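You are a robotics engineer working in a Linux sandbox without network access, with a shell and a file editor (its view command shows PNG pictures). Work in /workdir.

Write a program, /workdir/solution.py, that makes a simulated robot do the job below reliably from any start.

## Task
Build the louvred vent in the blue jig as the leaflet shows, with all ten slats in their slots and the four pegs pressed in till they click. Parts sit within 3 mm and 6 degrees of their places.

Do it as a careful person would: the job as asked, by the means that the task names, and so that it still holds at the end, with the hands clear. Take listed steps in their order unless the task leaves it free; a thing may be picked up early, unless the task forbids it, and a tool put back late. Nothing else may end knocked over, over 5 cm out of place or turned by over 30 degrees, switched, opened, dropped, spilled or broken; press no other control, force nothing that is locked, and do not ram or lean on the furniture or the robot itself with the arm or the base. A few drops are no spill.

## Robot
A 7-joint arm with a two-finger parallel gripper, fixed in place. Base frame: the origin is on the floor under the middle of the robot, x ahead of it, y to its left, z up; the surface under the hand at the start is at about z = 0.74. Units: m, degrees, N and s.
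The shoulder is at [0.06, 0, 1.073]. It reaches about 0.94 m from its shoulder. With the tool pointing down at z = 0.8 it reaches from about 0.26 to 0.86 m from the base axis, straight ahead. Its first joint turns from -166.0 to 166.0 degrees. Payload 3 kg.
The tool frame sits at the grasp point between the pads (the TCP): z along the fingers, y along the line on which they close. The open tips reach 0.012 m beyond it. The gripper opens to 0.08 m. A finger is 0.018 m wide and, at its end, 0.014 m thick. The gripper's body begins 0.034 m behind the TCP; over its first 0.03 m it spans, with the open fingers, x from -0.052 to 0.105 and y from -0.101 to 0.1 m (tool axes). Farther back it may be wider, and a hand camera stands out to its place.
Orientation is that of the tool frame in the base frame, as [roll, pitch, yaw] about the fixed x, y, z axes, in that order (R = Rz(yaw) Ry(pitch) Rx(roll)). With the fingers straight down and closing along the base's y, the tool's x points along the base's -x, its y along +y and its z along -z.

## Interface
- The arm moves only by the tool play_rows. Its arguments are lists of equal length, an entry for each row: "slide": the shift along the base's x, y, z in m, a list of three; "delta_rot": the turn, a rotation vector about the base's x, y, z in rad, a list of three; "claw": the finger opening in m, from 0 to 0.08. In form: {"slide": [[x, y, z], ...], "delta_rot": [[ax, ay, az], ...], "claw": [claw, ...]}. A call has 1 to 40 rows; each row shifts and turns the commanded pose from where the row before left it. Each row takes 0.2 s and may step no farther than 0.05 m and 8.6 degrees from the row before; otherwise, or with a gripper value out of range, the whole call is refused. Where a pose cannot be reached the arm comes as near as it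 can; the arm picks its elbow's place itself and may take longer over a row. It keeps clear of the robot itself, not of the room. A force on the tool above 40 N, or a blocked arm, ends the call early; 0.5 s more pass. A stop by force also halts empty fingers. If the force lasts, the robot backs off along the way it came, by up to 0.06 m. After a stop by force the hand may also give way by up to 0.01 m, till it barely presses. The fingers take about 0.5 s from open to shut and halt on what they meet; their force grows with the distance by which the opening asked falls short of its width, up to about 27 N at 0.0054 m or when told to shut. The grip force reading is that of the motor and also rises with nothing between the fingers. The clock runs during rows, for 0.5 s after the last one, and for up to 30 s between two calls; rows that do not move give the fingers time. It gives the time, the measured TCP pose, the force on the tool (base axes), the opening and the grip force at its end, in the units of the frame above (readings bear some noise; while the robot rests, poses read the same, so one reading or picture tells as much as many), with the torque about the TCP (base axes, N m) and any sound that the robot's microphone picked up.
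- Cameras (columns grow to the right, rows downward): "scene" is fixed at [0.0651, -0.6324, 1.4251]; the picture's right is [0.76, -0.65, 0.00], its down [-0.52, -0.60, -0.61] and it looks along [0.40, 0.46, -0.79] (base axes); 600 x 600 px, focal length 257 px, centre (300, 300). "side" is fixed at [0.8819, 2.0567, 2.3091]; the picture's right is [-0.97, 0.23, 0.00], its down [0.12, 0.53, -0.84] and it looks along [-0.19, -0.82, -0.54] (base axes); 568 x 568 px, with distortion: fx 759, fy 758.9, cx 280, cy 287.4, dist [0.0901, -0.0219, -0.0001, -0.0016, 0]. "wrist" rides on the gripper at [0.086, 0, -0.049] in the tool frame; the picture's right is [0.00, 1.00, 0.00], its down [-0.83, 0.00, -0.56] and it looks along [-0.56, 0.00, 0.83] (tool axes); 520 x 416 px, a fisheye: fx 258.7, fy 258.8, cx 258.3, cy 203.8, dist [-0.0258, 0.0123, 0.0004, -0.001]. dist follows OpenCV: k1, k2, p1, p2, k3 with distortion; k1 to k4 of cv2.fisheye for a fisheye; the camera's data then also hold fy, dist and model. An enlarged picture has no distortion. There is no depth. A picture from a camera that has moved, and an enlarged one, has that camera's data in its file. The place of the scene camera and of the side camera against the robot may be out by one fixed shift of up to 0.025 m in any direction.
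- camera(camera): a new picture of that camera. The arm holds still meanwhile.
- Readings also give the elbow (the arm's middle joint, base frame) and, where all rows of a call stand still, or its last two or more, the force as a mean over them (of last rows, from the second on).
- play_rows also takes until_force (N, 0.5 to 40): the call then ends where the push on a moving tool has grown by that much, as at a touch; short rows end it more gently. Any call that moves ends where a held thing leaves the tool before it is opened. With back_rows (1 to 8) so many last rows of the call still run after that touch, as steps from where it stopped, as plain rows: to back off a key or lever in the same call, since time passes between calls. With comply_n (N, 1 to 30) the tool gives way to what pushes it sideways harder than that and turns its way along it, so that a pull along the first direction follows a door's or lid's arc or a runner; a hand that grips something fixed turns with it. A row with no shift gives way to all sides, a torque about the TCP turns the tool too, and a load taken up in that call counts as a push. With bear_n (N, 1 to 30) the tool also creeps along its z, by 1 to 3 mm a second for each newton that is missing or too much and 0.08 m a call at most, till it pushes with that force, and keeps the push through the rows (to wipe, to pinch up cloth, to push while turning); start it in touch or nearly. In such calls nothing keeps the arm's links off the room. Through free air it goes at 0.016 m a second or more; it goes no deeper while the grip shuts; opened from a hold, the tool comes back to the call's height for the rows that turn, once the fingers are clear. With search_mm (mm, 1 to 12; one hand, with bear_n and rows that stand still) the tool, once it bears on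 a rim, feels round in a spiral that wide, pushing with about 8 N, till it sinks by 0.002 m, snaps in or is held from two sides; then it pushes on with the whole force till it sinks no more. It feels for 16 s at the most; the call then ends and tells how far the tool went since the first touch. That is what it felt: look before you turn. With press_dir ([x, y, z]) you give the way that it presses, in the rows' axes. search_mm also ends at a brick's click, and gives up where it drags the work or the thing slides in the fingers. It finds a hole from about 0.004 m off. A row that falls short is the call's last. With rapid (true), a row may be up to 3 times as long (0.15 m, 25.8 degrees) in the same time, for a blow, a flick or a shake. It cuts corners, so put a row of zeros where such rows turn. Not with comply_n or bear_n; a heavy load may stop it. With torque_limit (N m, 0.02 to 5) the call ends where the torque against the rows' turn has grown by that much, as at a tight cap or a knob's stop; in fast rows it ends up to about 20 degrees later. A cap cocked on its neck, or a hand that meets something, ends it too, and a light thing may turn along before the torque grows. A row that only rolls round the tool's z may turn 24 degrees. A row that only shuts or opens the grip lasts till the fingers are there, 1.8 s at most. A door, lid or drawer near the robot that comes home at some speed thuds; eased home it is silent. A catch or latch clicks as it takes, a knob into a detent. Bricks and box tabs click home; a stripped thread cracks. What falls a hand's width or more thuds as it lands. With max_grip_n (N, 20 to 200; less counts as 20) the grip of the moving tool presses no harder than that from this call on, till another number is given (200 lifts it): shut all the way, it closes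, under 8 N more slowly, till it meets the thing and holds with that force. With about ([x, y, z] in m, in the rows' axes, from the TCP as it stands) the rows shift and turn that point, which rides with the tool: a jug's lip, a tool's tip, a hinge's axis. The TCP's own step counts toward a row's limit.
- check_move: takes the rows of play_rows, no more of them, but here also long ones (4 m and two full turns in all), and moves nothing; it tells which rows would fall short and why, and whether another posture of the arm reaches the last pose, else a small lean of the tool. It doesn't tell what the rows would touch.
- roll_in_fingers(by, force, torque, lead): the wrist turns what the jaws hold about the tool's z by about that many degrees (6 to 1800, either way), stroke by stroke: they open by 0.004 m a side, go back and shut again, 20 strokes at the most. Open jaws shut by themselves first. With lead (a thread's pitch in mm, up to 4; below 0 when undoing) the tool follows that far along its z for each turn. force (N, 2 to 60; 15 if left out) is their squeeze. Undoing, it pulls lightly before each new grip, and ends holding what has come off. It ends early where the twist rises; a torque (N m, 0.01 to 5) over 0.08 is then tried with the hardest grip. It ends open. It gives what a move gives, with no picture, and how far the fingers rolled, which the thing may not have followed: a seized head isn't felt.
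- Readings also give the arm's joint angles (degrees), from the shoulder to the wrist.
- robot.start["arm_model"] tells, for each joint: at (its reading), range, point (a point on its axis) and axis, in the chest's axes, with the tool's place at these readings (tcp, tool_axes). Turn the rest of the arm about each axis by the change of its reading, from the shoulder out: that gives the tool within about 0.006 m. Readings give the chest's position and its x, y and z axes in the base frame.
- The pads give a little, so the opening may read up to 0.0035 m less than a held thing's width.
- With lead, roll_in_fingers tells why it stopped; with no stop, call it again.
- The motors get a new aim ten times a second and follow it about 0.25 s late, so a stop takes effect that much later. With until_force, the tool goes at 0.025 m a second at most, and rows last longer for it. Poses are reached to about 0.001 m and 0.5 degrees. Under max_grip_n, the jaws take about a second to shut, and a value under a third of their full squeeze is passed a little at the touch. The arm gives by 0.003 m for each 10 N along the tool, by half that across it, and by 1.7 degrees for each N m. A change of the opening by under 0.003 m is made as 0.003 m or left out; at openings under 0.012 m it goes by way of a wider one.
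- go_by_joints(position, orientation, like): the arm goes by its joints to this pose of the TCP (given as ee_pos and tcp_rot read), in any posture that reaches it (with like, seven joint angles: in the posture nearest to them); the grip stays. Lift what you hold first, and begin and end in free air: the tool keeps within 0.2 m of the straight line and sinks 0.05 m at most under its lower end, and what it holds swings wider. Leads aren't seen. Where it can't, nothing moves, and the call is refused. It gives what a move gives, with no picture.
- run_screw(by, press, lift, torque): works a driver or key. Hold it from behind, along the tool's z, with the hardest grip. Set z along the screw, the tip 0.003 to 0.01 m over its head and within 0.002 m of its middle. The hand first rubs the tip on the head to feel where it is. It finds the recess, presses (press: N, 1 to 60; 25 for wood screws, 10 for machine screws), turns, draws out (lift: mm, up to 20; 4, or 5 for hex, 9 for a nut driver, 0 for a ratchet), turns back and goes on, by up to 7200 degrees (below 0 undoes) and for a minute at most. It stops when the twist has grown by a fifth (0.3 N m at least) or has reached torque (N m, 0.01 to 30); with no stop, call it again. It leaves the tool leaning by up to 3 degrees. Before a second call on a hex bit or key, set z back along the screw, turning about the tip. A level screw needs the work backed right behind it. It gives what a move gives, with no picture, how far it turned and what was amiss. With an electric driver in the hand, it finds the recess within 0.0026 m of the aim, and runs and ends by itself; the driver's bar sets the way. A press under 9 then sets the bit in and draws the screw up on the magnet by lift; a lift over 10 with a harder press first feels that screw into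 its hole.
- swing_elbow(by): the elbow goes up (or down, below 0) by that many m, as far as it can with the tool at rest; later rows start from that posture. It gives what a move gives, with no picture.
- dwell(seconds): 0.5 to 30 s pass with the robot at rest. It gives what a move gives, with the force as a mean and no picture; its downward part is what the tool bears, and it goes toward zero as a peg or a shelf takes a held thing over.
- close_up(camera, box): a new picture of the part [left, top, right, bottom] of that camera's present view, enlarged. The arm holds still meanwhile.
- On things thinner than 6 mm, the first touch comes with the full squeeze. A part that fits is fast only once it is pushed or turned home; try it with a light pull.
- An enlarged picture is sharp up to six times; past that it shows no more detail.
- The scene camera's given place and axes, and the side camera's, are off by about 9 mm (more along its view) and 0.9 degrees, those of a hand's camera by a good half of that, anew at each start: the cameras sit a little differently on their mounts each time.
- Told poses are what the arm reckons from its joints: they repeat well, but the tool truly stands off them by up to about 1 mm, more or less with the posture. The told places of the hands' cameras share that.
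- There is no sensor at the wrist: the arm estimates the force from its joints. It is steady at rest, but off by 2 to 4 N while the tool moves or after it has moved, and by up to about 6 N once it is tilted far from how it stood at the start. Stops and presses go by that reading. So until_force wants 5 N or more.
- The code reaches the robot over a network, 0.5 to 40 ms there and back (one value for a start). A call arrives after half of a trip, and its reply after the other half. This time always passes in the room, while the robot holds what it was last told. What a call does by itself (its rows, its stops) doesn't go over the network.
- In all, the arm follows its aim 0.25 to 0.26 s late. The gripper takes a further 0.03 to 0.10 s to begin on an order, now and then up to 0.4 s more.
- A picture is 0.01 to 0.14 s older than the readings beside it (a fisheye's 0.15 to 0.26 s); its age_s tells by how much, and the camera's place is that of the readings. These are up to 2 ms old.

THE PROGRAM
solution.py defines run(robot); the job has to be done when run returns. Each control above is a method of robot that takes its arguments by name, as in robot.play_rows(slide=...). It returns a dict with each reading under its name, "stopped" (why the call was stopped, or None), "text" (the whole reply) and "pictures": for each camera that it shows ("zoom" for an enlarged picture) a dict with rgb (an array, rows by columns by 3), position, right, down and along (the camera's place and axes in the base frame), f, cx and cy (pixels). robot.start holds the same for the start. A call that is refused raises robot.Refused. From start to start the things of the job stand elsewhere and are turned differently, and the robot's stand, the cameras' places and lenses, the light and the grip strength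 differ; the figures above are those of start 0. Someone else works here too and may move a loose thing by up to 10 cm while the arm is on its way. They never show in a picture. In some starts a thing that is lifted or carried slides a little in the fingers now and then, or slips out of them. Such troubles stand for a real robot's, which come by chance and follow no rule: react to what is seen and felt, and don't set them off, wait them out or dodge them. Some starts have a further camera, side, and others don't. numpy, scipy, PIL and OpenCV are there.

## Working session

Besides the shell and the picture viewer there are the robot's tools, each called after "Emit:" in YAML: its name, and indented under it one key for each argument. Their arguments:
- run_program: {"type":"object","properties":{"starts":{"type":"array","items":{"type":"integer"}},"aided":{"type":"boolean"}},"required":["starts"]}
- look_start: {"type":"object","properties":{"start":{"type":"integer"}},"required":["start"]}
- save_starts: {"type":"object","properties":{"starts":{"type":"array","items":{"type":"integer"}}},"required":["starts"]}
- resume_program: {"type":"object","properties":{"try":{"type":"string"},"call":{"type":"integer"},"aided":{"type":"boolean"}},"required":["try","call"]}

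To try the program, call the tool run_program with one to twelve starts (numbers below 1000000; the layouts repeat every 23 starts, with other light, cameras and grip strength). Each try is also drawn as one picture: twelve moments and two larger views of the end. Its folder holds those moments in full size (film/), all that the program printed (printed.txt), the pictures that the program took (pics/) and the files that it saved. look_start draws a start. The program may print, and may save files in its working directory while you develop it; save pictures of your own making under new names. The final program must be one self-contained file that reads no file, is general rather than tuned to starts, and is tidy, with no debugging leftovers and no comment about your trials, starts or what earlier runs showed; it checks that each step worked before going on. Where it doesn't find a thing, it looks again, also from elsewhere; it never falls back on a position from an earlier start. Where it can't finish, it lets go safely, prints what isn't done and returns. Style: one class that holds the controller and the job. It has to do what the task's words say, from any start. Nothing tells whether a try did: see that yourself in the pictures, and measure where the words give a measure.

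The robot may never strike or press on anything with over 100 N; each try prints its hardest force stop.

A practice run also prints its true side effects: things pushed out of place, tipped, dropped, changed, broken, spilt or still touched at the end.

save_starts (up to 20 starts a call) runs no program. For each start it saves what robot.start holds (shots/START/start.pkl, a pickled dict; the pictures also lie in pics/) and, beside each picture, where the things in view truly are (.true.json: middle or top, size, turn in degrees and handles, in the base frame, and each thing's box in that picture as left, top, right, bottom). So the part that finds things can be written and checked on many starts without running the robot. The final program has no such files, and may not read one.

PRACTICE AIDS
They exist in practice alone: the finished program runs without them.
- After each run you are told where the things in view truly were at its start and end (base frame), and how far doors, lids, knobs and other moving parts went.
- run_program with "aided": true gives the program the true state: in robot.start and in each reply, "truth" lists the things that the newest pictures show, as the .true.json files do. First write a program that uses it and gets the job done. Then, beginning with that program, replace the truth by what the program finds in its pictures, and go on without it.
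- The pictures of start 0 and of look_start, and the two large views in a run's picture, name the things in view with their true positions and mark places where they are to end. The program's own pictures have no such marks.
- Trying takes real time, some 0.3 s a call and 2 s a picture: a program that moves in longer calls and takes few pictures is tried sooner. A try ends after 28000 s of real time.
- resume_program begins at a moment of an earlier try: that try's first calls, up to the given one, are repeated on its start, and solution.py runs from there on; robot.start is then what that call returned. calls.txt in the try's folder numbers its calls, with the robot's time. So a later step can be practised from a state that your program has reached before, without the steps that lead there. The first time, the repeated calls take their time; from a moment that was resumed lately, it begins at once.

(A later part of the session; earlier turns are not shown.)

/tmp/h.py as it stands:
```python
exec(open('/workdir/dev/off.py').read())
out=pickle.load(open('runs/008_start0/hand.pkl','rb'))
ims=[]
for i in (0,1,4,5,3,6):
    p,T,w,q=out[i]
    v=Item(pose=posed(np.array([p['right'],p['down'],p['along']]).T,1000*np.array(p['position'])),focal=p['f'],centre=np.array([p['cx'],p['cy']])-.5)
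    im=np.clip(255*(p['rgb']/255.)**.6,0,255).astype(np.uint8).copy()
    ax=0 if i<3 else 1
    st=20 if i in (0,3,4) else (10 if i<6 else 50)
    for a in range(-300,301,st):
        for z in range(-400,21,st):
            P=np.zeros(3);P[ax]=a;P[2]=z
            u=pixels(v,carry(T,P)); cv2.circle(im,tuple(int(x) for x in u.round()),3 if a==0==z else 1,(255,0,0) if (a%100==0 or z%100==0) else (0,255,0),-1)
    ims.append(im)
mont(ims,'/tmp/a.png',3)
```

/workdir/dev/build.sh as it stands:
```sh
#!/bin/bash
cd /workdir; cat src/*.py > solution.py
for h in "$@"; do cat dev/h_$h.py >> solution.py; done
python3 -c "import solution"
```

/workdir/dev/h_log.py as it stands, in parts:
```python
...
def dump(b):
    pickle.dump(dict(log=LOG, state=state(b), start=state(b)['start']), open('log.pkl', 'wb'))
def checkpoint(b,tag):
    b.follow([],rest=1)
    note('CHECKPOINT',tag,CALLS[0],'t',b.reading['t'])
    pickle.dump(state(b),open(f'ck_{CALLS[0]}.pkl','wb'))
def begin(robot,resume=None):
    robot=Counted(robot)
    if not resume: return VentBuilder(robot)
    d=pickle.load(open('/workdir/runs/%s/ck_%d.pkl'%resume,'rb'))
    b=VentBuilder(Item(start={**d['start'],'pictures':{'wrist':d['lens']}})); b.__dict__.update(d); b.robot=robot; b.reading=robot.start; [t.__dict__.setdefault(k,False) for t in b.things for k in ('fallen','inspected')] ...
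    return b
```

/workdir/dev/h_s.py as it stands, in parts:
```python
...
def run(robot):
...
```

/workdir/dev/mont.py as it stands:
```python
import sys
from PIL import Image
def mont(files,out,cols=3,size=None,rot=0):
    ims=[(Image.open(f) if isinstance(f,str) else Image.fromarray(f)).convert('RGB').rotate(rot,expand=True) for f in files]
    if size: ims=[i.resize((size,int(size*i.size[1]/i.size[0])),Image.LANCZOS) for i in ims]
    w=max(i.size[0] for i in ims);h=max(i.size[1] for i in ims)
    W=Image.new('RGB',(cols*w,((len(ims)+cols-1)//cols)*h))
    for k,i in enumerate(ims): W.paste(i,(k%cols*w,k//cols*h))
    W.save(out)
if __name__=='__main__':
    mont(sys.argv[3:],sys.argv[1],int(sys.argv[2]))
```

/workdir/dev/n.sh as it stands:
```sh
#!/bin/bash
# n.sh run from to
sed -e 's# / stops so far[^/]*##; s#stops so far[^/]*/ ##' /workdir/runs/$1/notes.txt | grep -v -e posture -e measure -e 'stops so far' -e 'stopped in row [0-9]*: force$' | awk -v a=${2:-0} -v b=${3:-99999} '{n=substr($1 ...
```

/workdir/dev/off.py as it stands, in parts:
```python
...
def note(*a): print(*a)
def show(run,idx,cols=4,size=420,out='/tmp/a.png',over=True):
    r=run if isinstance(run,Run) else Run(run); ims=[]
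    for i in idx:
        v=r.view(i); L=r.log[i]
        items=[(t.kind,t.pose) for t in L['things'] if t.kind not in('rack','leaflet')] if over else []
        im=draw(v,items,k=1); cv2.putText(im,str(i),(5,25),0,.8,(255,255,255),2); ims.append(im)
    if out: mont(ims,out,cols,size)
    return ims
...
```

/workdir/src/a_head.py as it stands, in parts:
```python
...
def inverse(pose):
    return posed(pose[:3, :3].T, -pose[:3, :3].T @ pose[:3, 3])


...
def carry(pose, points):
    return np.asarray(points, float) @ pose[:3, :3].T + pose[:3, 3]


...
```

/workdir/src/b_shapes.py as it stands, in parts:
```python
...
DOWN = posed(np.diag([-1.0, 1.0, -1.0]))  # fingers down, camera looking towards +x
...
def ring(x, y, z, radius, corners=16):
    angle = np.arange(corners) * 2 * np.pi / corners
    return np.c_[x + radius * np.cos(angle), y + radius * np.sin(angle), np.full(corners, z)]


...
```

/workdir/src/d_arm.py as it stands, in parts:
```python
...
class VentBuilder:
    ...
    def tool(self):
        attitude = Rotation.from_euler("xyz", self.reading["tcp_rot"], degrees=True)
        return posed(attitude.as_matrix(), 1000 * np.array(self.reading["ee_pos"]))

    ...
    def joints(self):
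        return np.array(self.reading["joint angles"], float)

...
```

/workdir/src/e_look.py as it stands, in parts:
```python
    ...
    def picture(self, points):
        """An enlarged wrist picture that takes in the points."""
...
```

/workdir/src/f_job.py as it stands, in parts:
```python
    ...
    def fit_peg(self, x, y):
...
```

```bash
cd /workdir; cp solution.py dev/valid_031.py; head -c 600 runs/031_start36/calls.txt; echo; sed -n 70,130p runs/031_start36/calls.txt | cut -c1-200; bash dev/n.sh 030_start6 1064 1200 | grep -v drift
```

```text
1 0.0 s close_up
2 3.9 s play_rows
3 3.9 s close_up
4 8.5 s play_rows
5 8.5 s close_up
6 10.2 s go_by_joints
7 12.9 s play_rows
8 12.9 s close_up
9 16.3 s play_rows
10 16.4 s close_up
11 19.9 s play_rows
12 20.0 s close_up
13 21.6 s go_by_joints
14 25.2 s play_rows
15 25.2 s close_up
16 28.4 s play_rows
17 28.4 s close_up
18 31.8 s play_rows
19 31.8 s close_up
20 35.4 s play_rows
21 35.5 s close_up
22 38.7 s play_rows
23 38.7 s close_up
24 41.6 s play_rows
25 41.7 s close_up
26 46.1 s play_rows
27 46.1 s close_up
28 51.4 s play_rows
29 51.4 s close_up
30 57.2 s play_rows
31 57.2 s close_up
32 
70 134.9 s play_rows
71 135.8 s play_rows
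72 137.8 s play_rows
73 139.3 s play_rows
74 140.6 s play_rows
75 141.9 s play_rows
76 144.5 s play_rows
77 144.6 s close_up
78 155.3 s play_rows
79 155.3 s close_up
80 157.5 s play_rows
81 158.4 s play_rows
82 159.3 s play_rows
83 160.2 s play_rows
84 162.1 s play_rows
85 163.1 s play_rows
86 164.0 s play_rows
87 164.9 s play_rows
88 166.4 s play_rows
89 166.4 s close_up
90 167.8 s play_rows
91 169.3 s play_rows
92 177.9 s play_rows
93 186.4 s play_rows
94 188.1 s play_rows
95 188.1 s close_up
96 189.7 s play_rows
97 190.6 s play_rows
98 191.5 s play_rows
99 192.4 s play_rows
100 194.2 s play_rows
101 195.7 s play_rows
102 197.0 s play_rows
103 198.3 s play_rows
104 207.0 s play_rows
105 214.7 s play_rows
106 214.7 s close_up
107 217.4 s go_by_joints
108 226.0 s play_rows
109 230.7 s play_rows
110 230.7 s close_up
111 232.6 s play_rows
112 233.6 s play_rows
113 234.5 s play_rows
114 235.4 s play_rows
115 237.7 s play_rows
116 238.6 s play_rows
117 239.5 s play_rows
118 240.4 s play_rows
119 241.9 s play_rows
120 242.0 s close_up
121 243.3 s play_rows
122 244.8 s play_rows
123 249.7 s play_rows
124 249.7 s close_up
125 251.4 s play_rows
126 252.3 s play_rows
127 253.2 s play_rows
128 254.1 s play_rows
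129 255.8 s play_rows
130 257.8 s play_rows
[1064] CHECKPOINT peg 3 1064 t 1894.8
[1064] hole (-0.75 0.77 -12.97)
[1067] pick peg 248 share 0.98 0.98 (0.05 -0.32 0.45 -0.05 0 0.01) 30 (-7.1 0 9.19 0 -50 0)
[1076]   grip 14.8 (0.02 0.82 0.24 0 0 -0.15) [-0.8, -2.4, -1.1]
[1081]   in hand 250 (-0.4 0.4 0) 0.75 0.74
[1086]   down (0 0) 5.36 (5.38 5.38) [2.6, 0.3, 2.4] [-0.03, 0.27, 0.19]
[1092]   down (1.6 0) 5.46 (5.43 5.43) [1.9, 1.0, 2.3] [-0.19, 0.32, 0.35]
[1098]   down (0.8 1.39) 5.16 (5.18 5.18) [2.0, 0.1, 2.2] [-0.06, 0.12, 0.3]
[1102]   down (-0.8 1.39) 2.26 (2.24 2.24) [1.0, 0.2, -2.1] [-0.05, 0.21, 0.3]
[1110]   touch (0.41 -0.88 19.68)
[1122]   pressed False (2.51 -2.68 17.18) 32.6
[1128]   touch (0.61 -0.38 17.98)
[1140]   pressed False (2.41 -2.68 17.18) 33.3
[1141] SETBACK the peg did not click
[1142] CHECKPOINT setback 1142 t 1999.5
[1170] inspect peg 261 (0.82 0.92 0.93 0.92 0.92) (169.38 82.5 70.03 -2.27 -0.46 0.48) 0
[1170] hole (-0.75 0.77 -12.97)
[1170] move aside peg (169.38 82.5 70.03 -2.05 1.69 102.27) (236.47 176.31 -1.04 -93.05 41.19 103.35)
[1172] pick peg 264 share 0.99 0.97 (-0.42 0.32 -0.02 0.33 0 -8.18) 30 (-8.05 0 10.26 0 -39 0)
[1181]   grip 14.5 (-0 0.03 0.29 -0 0.11 0.13) [1.7, -0.7, 0.8]
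[1186]   in hand 266 (-4.4 6.4 0) 0.1 -0.02
[1188]   down (0, 0) 50.46 (50.52 50.52) [0.0, -2.2, -3.1] [-0.08, 0.16, -0.06]
[1194]   relocated 267 0.38 (-0.33 -11.79 -3.15 15.9 0 -1.67)
[1194] SETBACK the peg does not lie where it was put
[1195] CHECKPOINT setback 1195 t 2095.3
```

View /workdir/runs/031_start36/film.png

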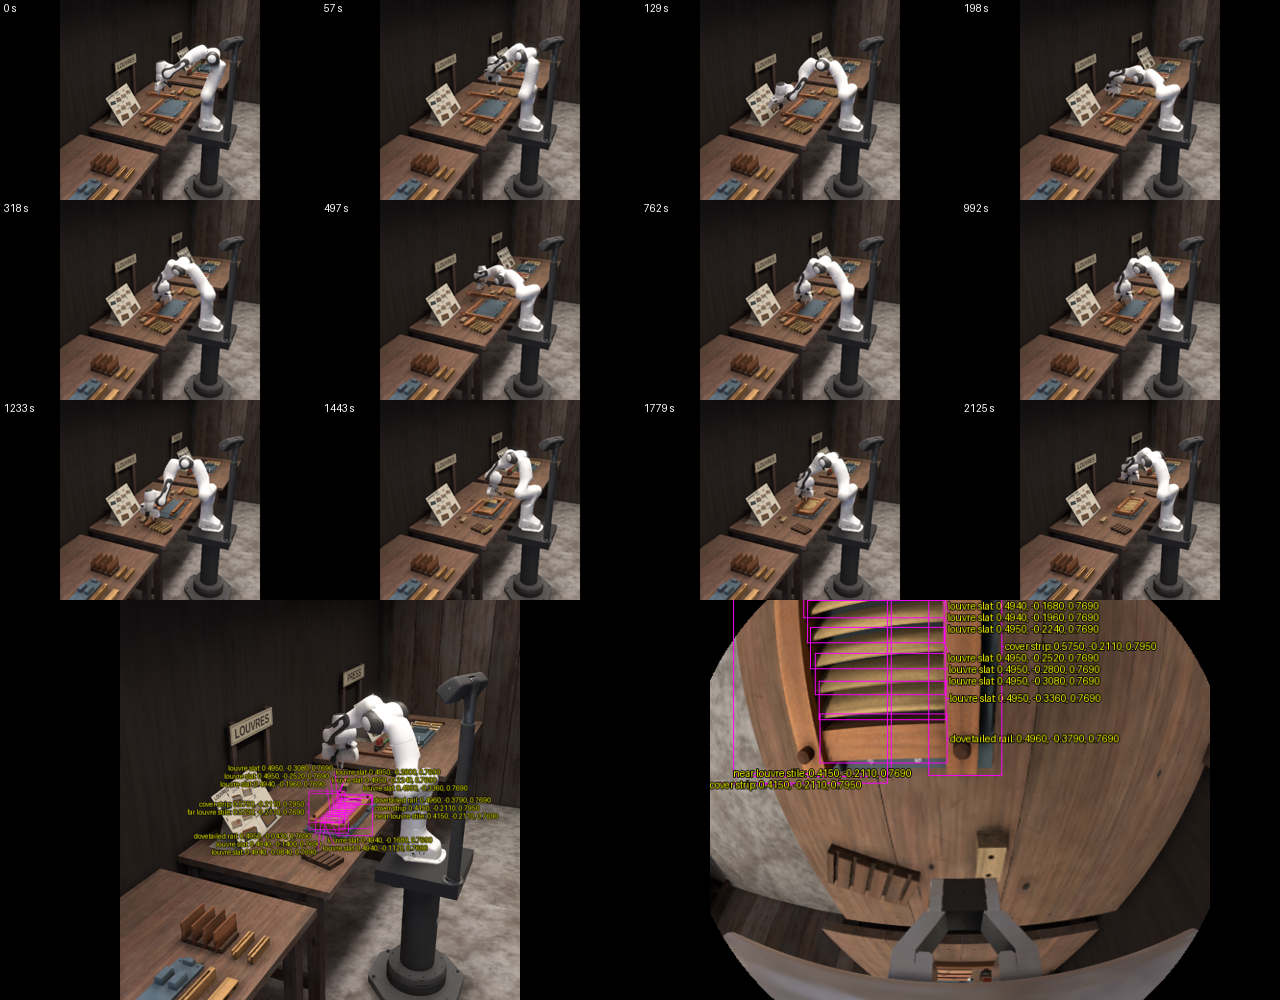

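```bash
cd /workdir && for r in runs/02[1-9]* runs/030*; do if grep -q pressed $r/notes.txt 2>/dev/null; then echo $r; grep -e ' hole ' -e touch -e pressed $r/notes.txt | sed 's/^\[[0-9]*\] *//' | tr '\n' ' ' | sed 's/hole/\n  hole/g'; echo; fi; done | cut -c1-220
```

```text
runs/021_start13

  hole (0.65 0.24 -12.34) touch (-0.48 1.23 19.25) pressed True (0.32 1.43 -0.45) 26.5 
  hole (0.69 1.54 -13.95) touch (0.03 -0.58 20.75) pressed True (0.33 0.22 -0.65) 21.3 
  hole (0.41 -0.57 -11.46) touch (0.58 0.01 19.65) pressed True (0.78 -0.39 -0.35) 19.5 
  hole (-1.37 0.64 -10.44) touch (-0.03 -0.27 26.55) pressed True (0.17 -0.17 -0.05) 21.3 
runs/021_start15

  hole (-1.08 0.06 -13.07) touch (0.07 0.7 19.46) pressed True (0.47 0.2 0.16) 19.8 
  hole (0.58 -1.3 -10.8) touch (0.59 0.43 19.16) pressed True (0.29 0.53 0.06) 22.1 
  hole (-0.63 1.46 -11.45) touch (0.93 0.66 19.16) pressed True (0.63 0.26 -0.14) 21.4 
  hole (1.2 -0.47 -13.2) touch (0.65 0.12 19.36) pressed True (0.85 0.32 -0.14) 19.8 
runs/022_start14

  hole (-0.13 -0.43 -12.99) 
  hole (-0.13 -0.43 -12.99) touch (0.56 -0.16 20.01) pressed True (0.96 0.14 0.01) 22.8 
  hole (0.22 0.35 -13) touch (0.41 0.29 22.71) pressed True (0.91 -0.11 0.11) 18.2 
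  hole (-0.12 0.03 -11.12) touch (0.72 -0.14 19.91) pressed True (1.02 0.06 0.01) 18.3 
  hole (-0.97 0 -11.56) touch (0.38 0.59 19.61) pressed True (0.58 -0.41 0.11) 22.0 
runs/022_start3

  hole (-0.56 -0.22 -12.08) touch (0.35 0.94 20.27) pressed True (0.55 0.44 0.17) 24.5 
  hole (-0.09 -1.42 -11.25) touch (0.06 0.76 26.37) pressed True (0.76 0.86 0.27) 21.6 
  hole (-0.8 -0.22 -12.1) touch (1.15 0.08 19.77) pressed True (0.65 0.08 0.27) 22.6 
  hole (-0.12 -1.56 -13.12) touch (0.48 0.11 19.67) pressed True (0.78 0.01 0.07) 22.9 
runs/022_start7

  hole (0.18 -0.12 -12.44) touch (0.36 -0.43 27.42) pressed True (1.66 0.47 -0.38) 23.7 
  hole (-1.17 0.47 -12.17) touch (0.53 0.1 18.82) pressed True (0.83 0.7 -0.18) 22.6 
  hole (0.08 -0.33 -12.45) touch (0.51 -0.6 21.92) pressed True (0.51 -0.6 -0.08) 20.6 
  hole (-0.84 0.43 -11.96) touch (1.25 -0.18 19.32) pressed True (1.65 -0.58 -0.08) 23.4 
runs/030_start6

  hole (-0.29 -0.31 -12.46) 
  hole (-0.29 -0.31 -12.46) touch (0.41 -0.31 18.98) pressed True (0.91 -0.61 -0.12) 21.5 
  hole (-0.12 0.83 -11.46) touch (1.28 -0.21 19.68) pressed True (0.88 0.59 -0.22) 23.5 
  hole (0.6 -0.19 -11.42) touch (0.75 -0.28 18.58) pressed True (1.05 -0.28 -0.22) 23.6 
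  hole (-0.75 0.77 -12.97) touch (0.41 -0.88 19.68) pressed False (2.51 -2.68 17.18) 32.6 touch (0.61 -0.38 17.98) pressed False (2.41 -2.68 17.18) 33.3 
  hole (-0.75 0.77 -12.97) 
  hole (-0.75 0.77 -12.97) 
```

```bash
cd /workdir && cat src/c_vision.py
```

```text
# ---------------------------------------------------------------- pictures

JIG_HUE = np.array([-0.41, -0.28])  # taken from the bench's


def pixels(view, points):
    local = carry(inverse(view.pose), points)
    return view.focal * local[..., :2] / np.maximum(local[..., 2:], 1.0) + view.centre


def sample(image, places):
    places = places.astype(np.float32)
    return cv2.remap(image, places[..., 0], places[..., 1], cv2.INTER_LINEAR, borderMode=cv2.BORDER_REPLICATE)


def hues(rgb):
    """Colour without brightness: log(R / G) and log(G / B)."""
    return -np.diff(np.log(rgb + 3.0), axis=-1)


def guess_bench_hue(hue):
    """The bench's hue under this light: the one that is as common as the jig's beside it."""
    edges = np.arange(-0.6, 0.8, 0.01)
    counts = cv2.GaussianBlur(np.histogram2d(*hue.reshape(-1, 2).T, edges)[0], (0, 0), 2)
    counts *= 1 + np.roll(counts, (-100 * JIG_HUE).round().astype(int), (0, 1))
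    return edges[list(np.unravel_index(counts.argmax(), counts.shape))] + 0.005


def colour_masks(hue):
    """How well each pixel's hue, taken from the bench's, suits each kind of thing."""
    def ramp(values, none, full):
        return ((values - none) / (full - none)).clip(0, 1).astype(np.float32)

    red, warm = hue[..., 0], hue[..., 1]
    green = warm - red
    return {"blue": ramp(red, -0.25, -0.35),
            "white": ramp(red, -0.11, -0.16) * ramp(red, -0.32, -0.27),
            "orange": ramp(red, 0.03, 0.09) * ramp(green, 0.26, 0.16),
            "brown": ramp(red, 0.04, 0.1) * ramp(green, 0.04, -0.02),
            "straw": ramp(green, 0.1, 0.2) * ramp(warm, -0.1, 0.05),
            "tan": ramp(green, 0.06, 0.13) * ramp(warm, -0.08, 0.0)}


def hidden(points, eye, shape):
    """Which points the shape hides from the eye (all in the shape's frame)."""
    def behind(planes, which):
        near = planes[:, :3] @ points[which].T + planes[:, 3:] + 0.05
        drop = near - (planes[:, :3] @ eye[:, None] + planes[:, 3:] + 0.05) + 1e-9
        crossing = near / drop
        return np.where(drop > 0, crossing, 0).max(0).clip(0) < np.where(drop > 0, 1, crossing).min(0).clip(max=1)

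    doubtful, result = behind(shape.casing, ...), np.zeros(len(points), bool)
    for planes in shape.planes:
        if doubtful.any():
            result[doubtful] = behind(planes, doubtful)
            doubtful &= ~result
    return result


def model_edges(view, shape, pose, outline, covers=()):
    """The visible points of the outline or the creases, their pixels and the normals there."""
    eye = carry(inverse(pose), view.pose[:3, 3])
    rows = shape.rims if outline else shape.creases
    if outline:
        facing = np.einsum("ijk,ik->ij", rows[:, 2:], eye - rows[:, 0]) > 0
        rows = rows[facing[:, 0] != facing[:, 1]]
    at = pixels(view, carry(pose, rows[:, 0]))
    rows = rows[((at > 4) & (at < np.array(view.image.shape[1::-1]) - 5)).all(1)]
    across = unit(np.cross(rows[:, 1], eye - rows[:, 0]))
    if outline:
        across *= np.sign(np.einsum("ij,ij->i", across, rows[:, 2] + rows[:, 3]))[:, None]
        behind = rows[:, 0] + 0.4 * across
        seen = ~hidden(behind + 500 * unit(behind - eye), eye, shape)
    else:
        seen = ~hidden(rows[:, 0], eye, shape)
    for cover, place in [*view.fingers, *covers]:
        into = inverse(place) @ pose
        seen[seen] = ~hidden(carry(into, rows[seen, 0]), carry(into, eye), cover)
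    points, along, across = rows[seen, 0], rows[seen, 1], across[seen]
    at, ahead, beside = (pixels(view, carry(pose, points + 0.1 * step)) for step in (0, along, across))
    normals = unit(ahead - at)[:, ::-1] * (1, -1)
    return points, at, normals * np.sign(np.einsum("ij,ij->i", normals, beside - at))[:, None]


def match_edges(view, shape, pose, outline, reach, covers=()):
    """Looks for the picture's edges within `reach` mm of the model's."""
    points, at, normals = model_edges(view, shape, pose, outline, covers)
    if not len(points):
        return None
    scale = view.focal / carry(inverse(view.pose) @ pose, points)[:, 2].clip(20)
    span = np.clip(reach * scale, 2.0, 70.0)
    steps = np.arange(-np.ceil(span.max()) - 4, np.ceil(span.max()) + 5)
    line = at[:, None] + normals[:, None] * steps[:, None]
    sideways = [offset * (normals[:, None, ::-1] * (1, -1)) for offset in (-1.5, 0, 1.5)]
    profile = sum(sample(view.image, line + offset) for offset in sideways) / 3
    slope = np.linalg.norm(profile[:, 2:] - profile[:, :-2], axis=2) / 2
    before, here, after, steps = slope[:, 1:-3], slope[:, 2:-2], slope[:, 3:-1], steps[3:-3]
    worth = here / (here + 6) * (here >= before) * (here > after) * (here > 1.5) * (np.abs(steps) <= span[:, None])
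    if outline:
        likeness = sum(sample(view.masks[shape.colour], line + offset) for offset in sideways) / 3
        inside, outside = likeness[:, :-6], likeness[:, 6:]
        worth = np.maximum(np.sqrt(worth) * (inside - outside), 0.6 * worth * inside)
    best = np.arange(len(at)), (worth * np.exp(-0.5 * (steps / span[:, None]) ** 2)).argmax(1)
    bend = np.minimum(before[best] - 2 * here[best] + after[best], -1e-6)
    offset = steps[best[1]] + (0.5 * (before[best] - after[best]) / bend).clip(-0.5, 0.5)
    return Item(view=view, points=points, normals=normals, found=at + normals * offset[:, None], span=span,
                weight=np.where(worth[best] > 0.15, worth[best], 0.0))


def misses(match, pose):
    """How many pixels the found edges lie off the model's."""
    return np.einsum("ij,ij->i", pixels(match.view, carry(pose, match.points)) - match.found, match.normals)


def fit_pose(views, shape, pose, slack, reaches, covers=(), pivot=None):
    """Moves the pose till the model's edges lie on the pictures'.

    `slack` tells how far the pose is expected to be off along and about the axes of `pivot`, else its own.
    Returns the pose and the share of the model's edges that the pictures bear out.
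    """
    stiffness = 1 / np.maximum(np.r_[slack[:3], np.radians(slack[3:])], 1e-7) ** 2
    nudges = np.diag([1e-2] * 3 + [1e-4] * 3)
    pivot = pose if pivot is None else pivot
    offset, change, matches = inverse(pivot) @ pose, np.zeros(6), []
    for reach in reaches:
        kinds = (True, False) if reach <= 2.5 and len(shape.creases) else (True,)
        matches = [match_edges(view, shape, pivot @ twist(change) @ offset, kind, reach, covers)
                   for view in views for kind in kinds]
        matches = [match for match in matches if match]
        if not matches:
            return pose, 0.0
        weight, span = (np.concatenate([getattr(m, key) for m in matches]) for key in ("weight", "span"))
        for tolerance in (0.8, 0.4, 0.25, 0.25):
            errors = [np.concatenate([misses(m, pivot @ twist(change + nudge) @ offset) for m in matches])
                      for nudge in (0, *nudges)]
            slopes = (np.array(errors[1:]) - errors[0]) / nudges.diagonal()[:, None]
            trust = slopes * weight / (1 + (errors[0] / (tolerance * span)) ** 2) ** 2 / span
            change -= np.linalg.solve(trust @ slopes.T + np.diag(stiffness), trust @ errors[0] + stiffness * change)
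    pose = pivot @ twist(change) @ offset
    agree = np.concatenate([(np.abs(misses(m, pose)) < 0.5 * m.span) & (m.weight > 0) for m in matches])
    return pose, agree.mean() * min(1.0, len(agree) / 30)


def fit_resting(views, shape, pose, reach, covers=()):
    """Like fit_pose, for a thing that can only have slid and turned on a level surface."""
    if shape is SHAPES["slat"] and pose[2, 2] > 0.99:  # it stands in a rack, which hides its lower edge
        covers = [*covers, (SHAPES["rack"], pose @ inverse(resting("slat")))]
    reaches = [r for r in (16, 8, 4, 2, 1) if r <= reach]
    return fit_pose(views, shape, pose, (reach, reach, 0, 0, 0, reach), reaches, covers, shift(*pose[:3, 3]))


def slot_score(views, shape, pose, covers=()):
    """How strongly the pictures show a stile's slots where the pose puts them."""
    matches = [match for view in views if (match := match_edges(view, shape, pose, False, 1.5, covers))]
    scores = [(match.weight * np.exp(-(2 * misses(match, pose) / match.span) ** 2))
              [(np.abs(match.points[:, 0]) < 150) & ((np.abs(match.points[:, 1]) < 14.9) | (match.points[:, 2] < 39))]
              for match in matches]
    return np.concatenate([*scores, [0.0]]).mean()


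def edge_strength(view):
    logs = np.log(view.image + 12)
    slope = np.sqrt(sum(np.square(np.gradient(logs, axis=axis)).sum(2) for axis in (0, 1)))
    slope /= slope + 0.05
    return slope - cv2.GaussianBlur(slope, (0, 0), 2.5)


def slide_between(before, after, shape, grip, moves):
    """Which of the moves a held thing has made between two like pictures of it; None if it has stayed."""
    points, at, normals = map(np.vstack, zip(*(model_edges(before, shape, before.tool @ grip, outline)
                                               for outline in (True, False))))
    across = normals * np.arange(-3, 4)[:, None, None]
    pattern, edges = sample(edge_strength(before), at + across).clip(0), edge_strength(after)

    def worth(move):
        seen = sample(edges, pixels(after, carry(after.tool @ move @ grip, points)) + across)
        return (seen * pattern).sum() / (np.square(pattern).sum() + 1e-6) - 0.01 * abs(move[0, 3])

    best = max(moves, key=worth)
    note("  in hand", after.n, pp(best)[[0, 2, 4]], worth(best), worth(np.eye(4)))
    return best if worth(best) > worth(np.eye(4)) + 0.15 else None


def nearest_views(views, shape, pose, count=3):
    """The views that show most of the shape, and from nearest by."""
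    def worth(view):
        at = pixels(view, carry(pose, shape.corners))
        inside = ((at > 0) & (at < view.image.shape[1::-1])).all(1).mean()
        return inside - np.linalg.norm(view.pose[:3, 3] - pose[:3, 3]) / 500

    return sorted(views, key=worth)[-count:]


def bodies(things):
    return [(SHAPES[thing.kind], thing.pose) for thing in things]


def silhouette(view, covers, grow=0):
    """The pixels that bodies, given as (shape, pose), cover."""
    mask = np.zeros(view.image.shape[:2], np.uint8)
    for shape, pose in covers:
        for corners in shape.solids:
            if carry(inverse(view.pose) @ pose, corners)[:, 2].max() > 10:
                at = pixels(view, carry(pose, corners)).clip(-2e4, 2e4).round().astype(np.int32)
                cv2.fillConvexPoly(mask, cv2.convexHull(at), 1)
    return cv2.dilate(mask, np.ones((2 * grow + 1, 2 * grow + 1))) > 0


def plan_view(view, image, frame, half, step):
    """The image as seen from straight above, on the frame's xy plane, and where it is valid."""
    x, y = np.meshgrid(np.arange(-half[0], half[0] + 1e-6, step), np.arange(-half[1], half[1] + 1e-6, step))
    at = pixels(view, carry(frame, np.stack([x, y, 0 * x], -1)))
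    valid = ((at >= 8) & (at <= np.array(image.shape[1::-1]) - 9)).all(-1)
    return sample(image, at.clip(-1e4, 1e4)), valid


def colour_plan(views, colour, frame, heights, half, step, covers=()):
    """Where the views agree that the colour is, at each of the heights over the frame."""
    total, count = 0, 0
    for view in views:
        free = ~silhouette(view, [*view.fingers, *covers], 2)
        layers = np.dstack([view.masks[colour] * free, free]).astype(np.float32)
        plans = [plan_view(view, layers, frame @ shift(z=z), half, step) for z in heights]
        total += np.array([plan[..., 0] * valid for plan, valid in plans])
        count += np.array([plan[..., 1] * valid for plan, valid in plans])
    return ((total / np.maximum(count, 1)).min(0) ** 2).astype(np.float32)


def likely_places(plan, shape, rest, half, step, count):
    """The poses on the plan at which the shape, lying as `rest` says, matches it best."""
    outlines = [carry(rest, corners) for corners in shape.solids]
    reach = np.linalg.norm(np.vstack(outlines)[:, :2], axis=1).max()
    size, rim = int(reach / step) + 6, np.ones((7, 7))
    best, angles, stencils = np.zeros(plan.shape, np.float32), np.zeros(plan.shape), {}
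    for angle in np.arange(0, 180 if reach > 40 else 360, 450 / max(reach, 45)):
        stencil = stencils[angle] = np.zeros((2 * size + 1, 2 * size + 1), np.float32)
        for corners in outlines:
            at = (carry(turn("z", angle), corners)[:, :2] / step + size).round().astype(np.int32)
            cv2.fillConvexPoly(stencil, cv2.convexHull(at), 1)
        border = cv2.dilate(stencil, rim) - stencil
        score = cv2.filter2D(plan, -1, stencil / stencil.sum() - 0.7 * border / border.sum())
        angles[score > best] = angle
        best = np.maximum(best, score)
    found = []
    y, x = np.indices(plan.shape) * step - np.array(half)[::-1, None, None]
    corners = np.vstack(outlines)[:, :2]
    while len(found) < count and best.max() > 0.2:
        peak = np.unravel_index(best.argmax(), best.shape)
        pose = shift(x[peak], y[peak]) @ turn("z", angles[peak])
        found.append((pose, best[peak]))
        local = carry(inverse(pose), np.dstack([x, y, 0 * x]))[..., :2]
        best[(np.abs(local) < 0.6 * np.ptp(corners, axis=0) + 12).all(-1)] = 0
    return found


def blobs(mask, half, step, least):
    """The points (mm) of each patch in a plan view that covers at least `least` square mm."""
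    count, labels, stats, _ = cv2.connectedComponentsWithStats(mask.astype(np.uint8), connectivity=4)
    return [(np.argwhere(labels == k)[:, ::-1] * step - half).astype(np.float32)
            for k in range(1, count) if stats[k, cv2.CC_STAT_AREA] * step ** 2 >= least]


def oblong(points):
    """Pose, length and width of the smallest rectangle round the points."""
    middle, (length, width), angle = cv2.minAreaRect(points)
    if length < width:
        length, width, angle = width, length, angle + 90
    return shift(*middle) @ turn("z", angle), length, width
```

```bash
cd /workdir && cat dev/h_s.py dev/h_t.py; cat > /tmp/v.py <<'E'
exec(open('/workdir/dev/off.py').read())
show('030_start6',[250,261,262,263,264,266,267,268],cols=4,size=380,over=False)
E
python3 /tmp/v.py
```

```text
def snap(b,tag='',name=''):
    r=b.robot._r.camera(camera='wrist'); CALLS[0]+=1
    tr=r.get('truth'); tr=tr if isinstance(tr,list) else tr['things'] if tr else []
    near=sorted([x for x in tr if name in x['name']],key=lambda x:np.linalg.norm(1000*np.array(x['centre'])-b.tool[:3,3]))[:1]
    note('snap',tag,b.width,pp(b.tool@DOWN),b.reading['force'],[(x['name'],np.round(1000*np.array(x['centre'])),x['tilt'],x['foot_top_z']) for x in near])
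def run(robot):
    b = begin(robot,('023_start16',227))
    try:
        lg=b.let_go; pk=b.pick
        def let_go(*a): snap(b,'before'); lg(*a); snap(b,'after')
        def pick(*a): pk(*a); snap(b,'picked')
        b.let_go=let_go; b.pick=pick
        t=[t for t in b.things if t.fallen][0]
        for _ in range(3): b.roll_over(t); checkpoint(b,'rolled')
    except InterruptedError as e: print(e)
    finally: dump(b)

RESUME=None
LIMIT=3
def run(robot):
    b = begin(robot,RESUME)
    _ck=checkpoint; fails=[0]
    def ck(b,tag):
        _ck(b,tag); fails[0]=fails[0]+1 if tag=='setback' else 0
        if fails[0]>=LIMIT: raise RuntimeError('dev limit')
    globals()['checkpoint']=ck
    try: b.build()
    finally: dump(b)
```

View /tmp/a.png

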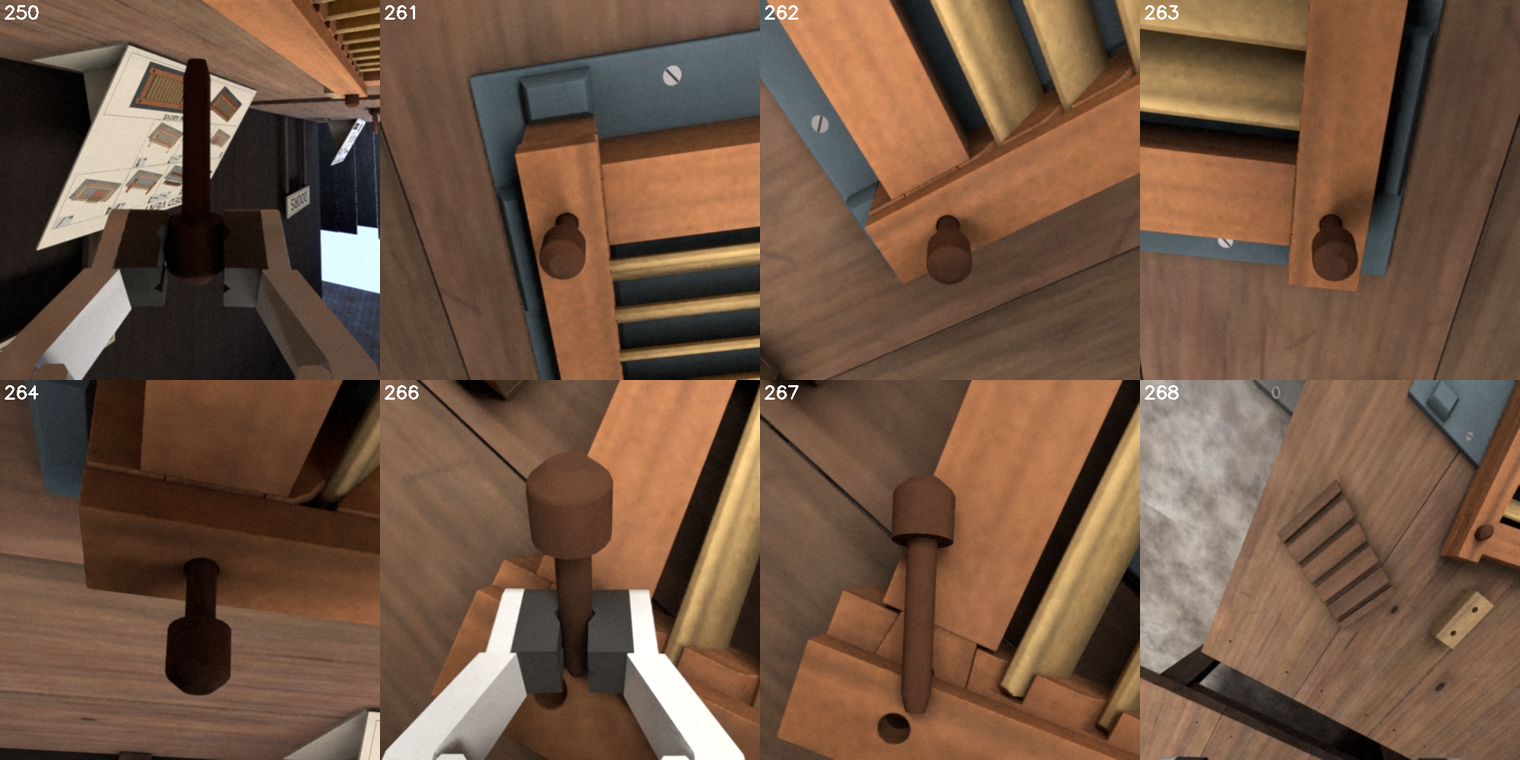

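```bash
cd /workdir && python3 - <<'E'
s=open('dev/h_s.py').read()
s=s[:s.index('def run(')]+'''def run(robot):
    b = begin(robot,('030_start6',1064))
    tr=b.take_reading
    def take(r): tr(r); note('   r',pp(inverse(b.jig)@b.tool@DOWN),r['force'],r['torque'],b.joints.round())
    pr=b.press_peg
    def press(*a):
        b.take_reading=take; pr(*a); b.take_reading=tr
    b.press_peg=press
    rs=b.rise
    def rise(*a,**k):
        if b.take_reading is take: b.picture(carry(b.tool,ring(0,0,20,45)))
        rs(*a,**k)
    b.rise=rise
    try:
        b.fit_peg(1,1)
    except InterruptedError as e: print(e)
    finally: checkpoint(b,'end'); dump(b)
'''
open('dev/h_s.py','w').write(s)
E
bash dev/build.sh log s; rm -f notes.txt
```

```text
(no output)
```

Emit:
resume_program:
  try: "030_start6"
  call: 1064
  aided: true

```text
start 6: the program ran to its end; ended at 1962 s after 41 calls; force stops 0; side effects: none; picture: runs/032_start6/film.png
truly, at the start (base frame, m): near louvre stile middle [0.52, 0.157, 0.76], turned -180.0 degrees; dovetailed rail middle [0.537, 0.329, 0.76], turned -13.0 degrees; cover strip middle [0.353, -0.12, 0.746], turned 90.0 degrees; louvre slat middle [0.317, 0.315, 0.77], turned 176.0 degrees; louvre slat middle [0.35, 0.319, 0.77], turned 176.0 degrees; louvre slat middle [0.382, 0.324, 0.77], turned 180.0 degrees; louvre slat middle [0.415, 0.328, 0.77], turned 176.0 degrees; louvre slat middle [0.448, 0.333, 0.77], turned 176.0 degrees; far louvre stile middle [0.556, -0.386, 0.76], turned -1.0 degrees; dovetailed rail middle [0.557, -0.558, 0.76], turned 1.0 degrees; cover strip middle [0.64, -0.118, 0.746], turned -88.0 degrees; louvre slat middle [0.348, -0.495, 0.77], turned 180.0 degrees; louvre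 slat middle [0.379, -0.507, 0.77], turned 180.0 degrees; louvre slat middle [0.409, -0.52, 0.77], turned 180.0 degrees; louvre slat middle [0.44, -0.532, 0.77], turned 180.0 degrees; louvre slat middle [0.47, -0.545, 0.77], turned 180.0 degrees
truly, at the end (base frame, m): near louvre stile middle [0.415, -0.11, 0.769], turned -90.0 degrees; dovetailed rail middle [0.496, 0.058, 0.769], turned 90.0 degrees; cover strip middle [0.416, -0.11, 0.795], turned 90.0 degrees; louvre slat middle [0.495, -0.236, 0.769], turned 90.0 degrees; louvre slat middle [0.495, -0.068, 0.769], turned 90.0 degrees; louvre slat middle [0.495, -0.04, 0.769], turned 90.0 degrees; louvre slat middle [0.495, -0.012, 0.769], turned 90.0 degrees; louvre slat middle [0.496, 0.016, 0.769], turned 90.0 degrees; far louvre stile middle [0.575, -0.11, 0.769], turned -90.0 degrees; dovetailed rail middle [0.496, -0.278, 0.769], turned 90.0 degrees; cover strip middle [0.576, -0.111, 0.795], turned -90.0 degrees; louvre slat middle [0.495, -0.096, 0.769], turned 90.0 degrees; louvre slat middle [0.495, -0.124, 0.769], turned 90.0 degrees; louvre slat middle [0.495, -0.152, 0.769], turned 90.0 degrees; louvre slat middle [0.495, -0.18, 0.769], turned 90.0 degrees; louvre slat middle [0.496, -0.208, 0.769], turned 90.0 degrees
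```

```bash
cd /workdir && bash dev/n.sh 032_start6 | grep -v drift; cat runs/032_start6/printed.txt
```

```text
[1064] hole (-0.75 0.77 -12.97)
[1067] pick peg 0 share 0.98 0.99 (0.05 -0.22 0.45 -0.03 0 0) 30 (-7.1 0 9.19 0 -50 0)
[1074]   grip 14.8 (-0.25 -0.13 0.06 -0.14 0 -0.09) [-0.5, -2.2, 0.1]
[1079]   in hand 2 (0 -0 0) 0.8 0.8
[1084]   down (0 0) 3.24 (3.24 3.24) [0.3, 0.2, -1.3] [-0.1, 0.22, 0.4]
[1088]    r (169.67 80.01 127.18 -0.03 0.02 0.33) [0.2, -0.3, 0.3] [-0.11, 0.08, -0.05] (-27 22 -1 120 1 38 61)
[1089]    r (169.17 81.31 126.18 -0.03 0.02 0.33) [0.0, -0.5, 0.1] [-0.2, 0.06, 0.06] (-27 22 -1 119 1 38 61)
[1090]    r (169.17 81.31 126.28 -0.03 0.02 0.33) [0.0, -0.5, 0.0] [-0.2, 0.06, 0.06] (-27 22 -1 120 1 38 61)
[1091]    r (168.27 80.41 126.18 -0.03 0.02 0.33) [0.3, -0.5, -0.2] [-0.02, 0.11, 0.18] (-27 22 -1 120 1 38 61)
[1092]    r (168.66 81.09 99.38 -0.03 0.02 0.33) [-0.5, 0.0, -0.6] [-0.16, 0.11, 0.05] (-29 26 0 119 -0 35 62)
[1092]   touch (0.11 0.12 19.48)
[1093]    r (169.06 81.39 99.18 0.07 0.02 0.33) [-0.6, 0.2, 5.6] [-0.16, 0.05, 0.03] (-29 26 0 119 -0 35 62)
[1094]    r (168.76 81.79 98.88 0.17 -0.08 0.33) [-0.4, 0.2, 8.7] [-0.1, -0.07, -0.04] (-29 26 0 120 -0 35 62)
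[1095]    r (169.66 82.09 98.08 0.37 -0.18 0.33) [-0.2, -0.3, 13.4] [-0.2, 0.11, 0.0] (-29 26 0 119 -0 34 61)
[1096]    r (170.06 82.79 97.28 0.47 -0.18 0.33) [-0.7, 0.0, 17.0] [-0.16, 0.14, 0.16] (-29 26 0 119 -0 34 61)
[1097]    r (168.86 81.39 89.78 0.17 -0.08 0.33) [-1.0, -0.1, 9.3] [0.05, 0.04, 0.04] (-29 27 0 119 -0 34 61)
[1098]    r (168.96 81.49 87.58 0.17 -0.08 0.33) [-1.3, 0.0, 9.9] [0.06, 0.04, 0.05] (-29 27 0 119 -0 33 61)
[1099]    r (168.76 81.09 84.18 0.17 -0.08 0.33) [-1.4, 0.1, 9.8] [-0.06, 0.04, 0.01] (-29 27 0 119 -0 33 62)
[1100]       > heard: snap
[1100]    r (168.46 80.98 81.18 0.17 -0.08 0.33) [-1.5, 0.3, 9.8] [-0.03, -0.01, 0.09] (-29 28 0 119 -0 33 61)
[1101]    r (168.56 81.08 80.08 0.27 -0.08 0.43) [-2.4, 1.2, 13.2] [0.09, 0.09, 0.11] (-29 28 0 119 -0 32 61)
[1102]    r (168.66 81.08 79.98 0.27 -0.08 0.43) [-4.7, 2.6, 19.7] [0.12, 0.13, 0.11] (-29 28 0 119 -0 32 61)
[1102]   pressed True (0.11 0.12 0.08) 19.9
[1104]    r (167.97 80.31 125.48 -0.03 0.02 0.33) [0.2, 0.2, -0.2] [0.09, 0.15, -0.03] (-28 22 0 120 0 38 61)
[1105] CHECKPOINT end 1105 t 1962.0
```

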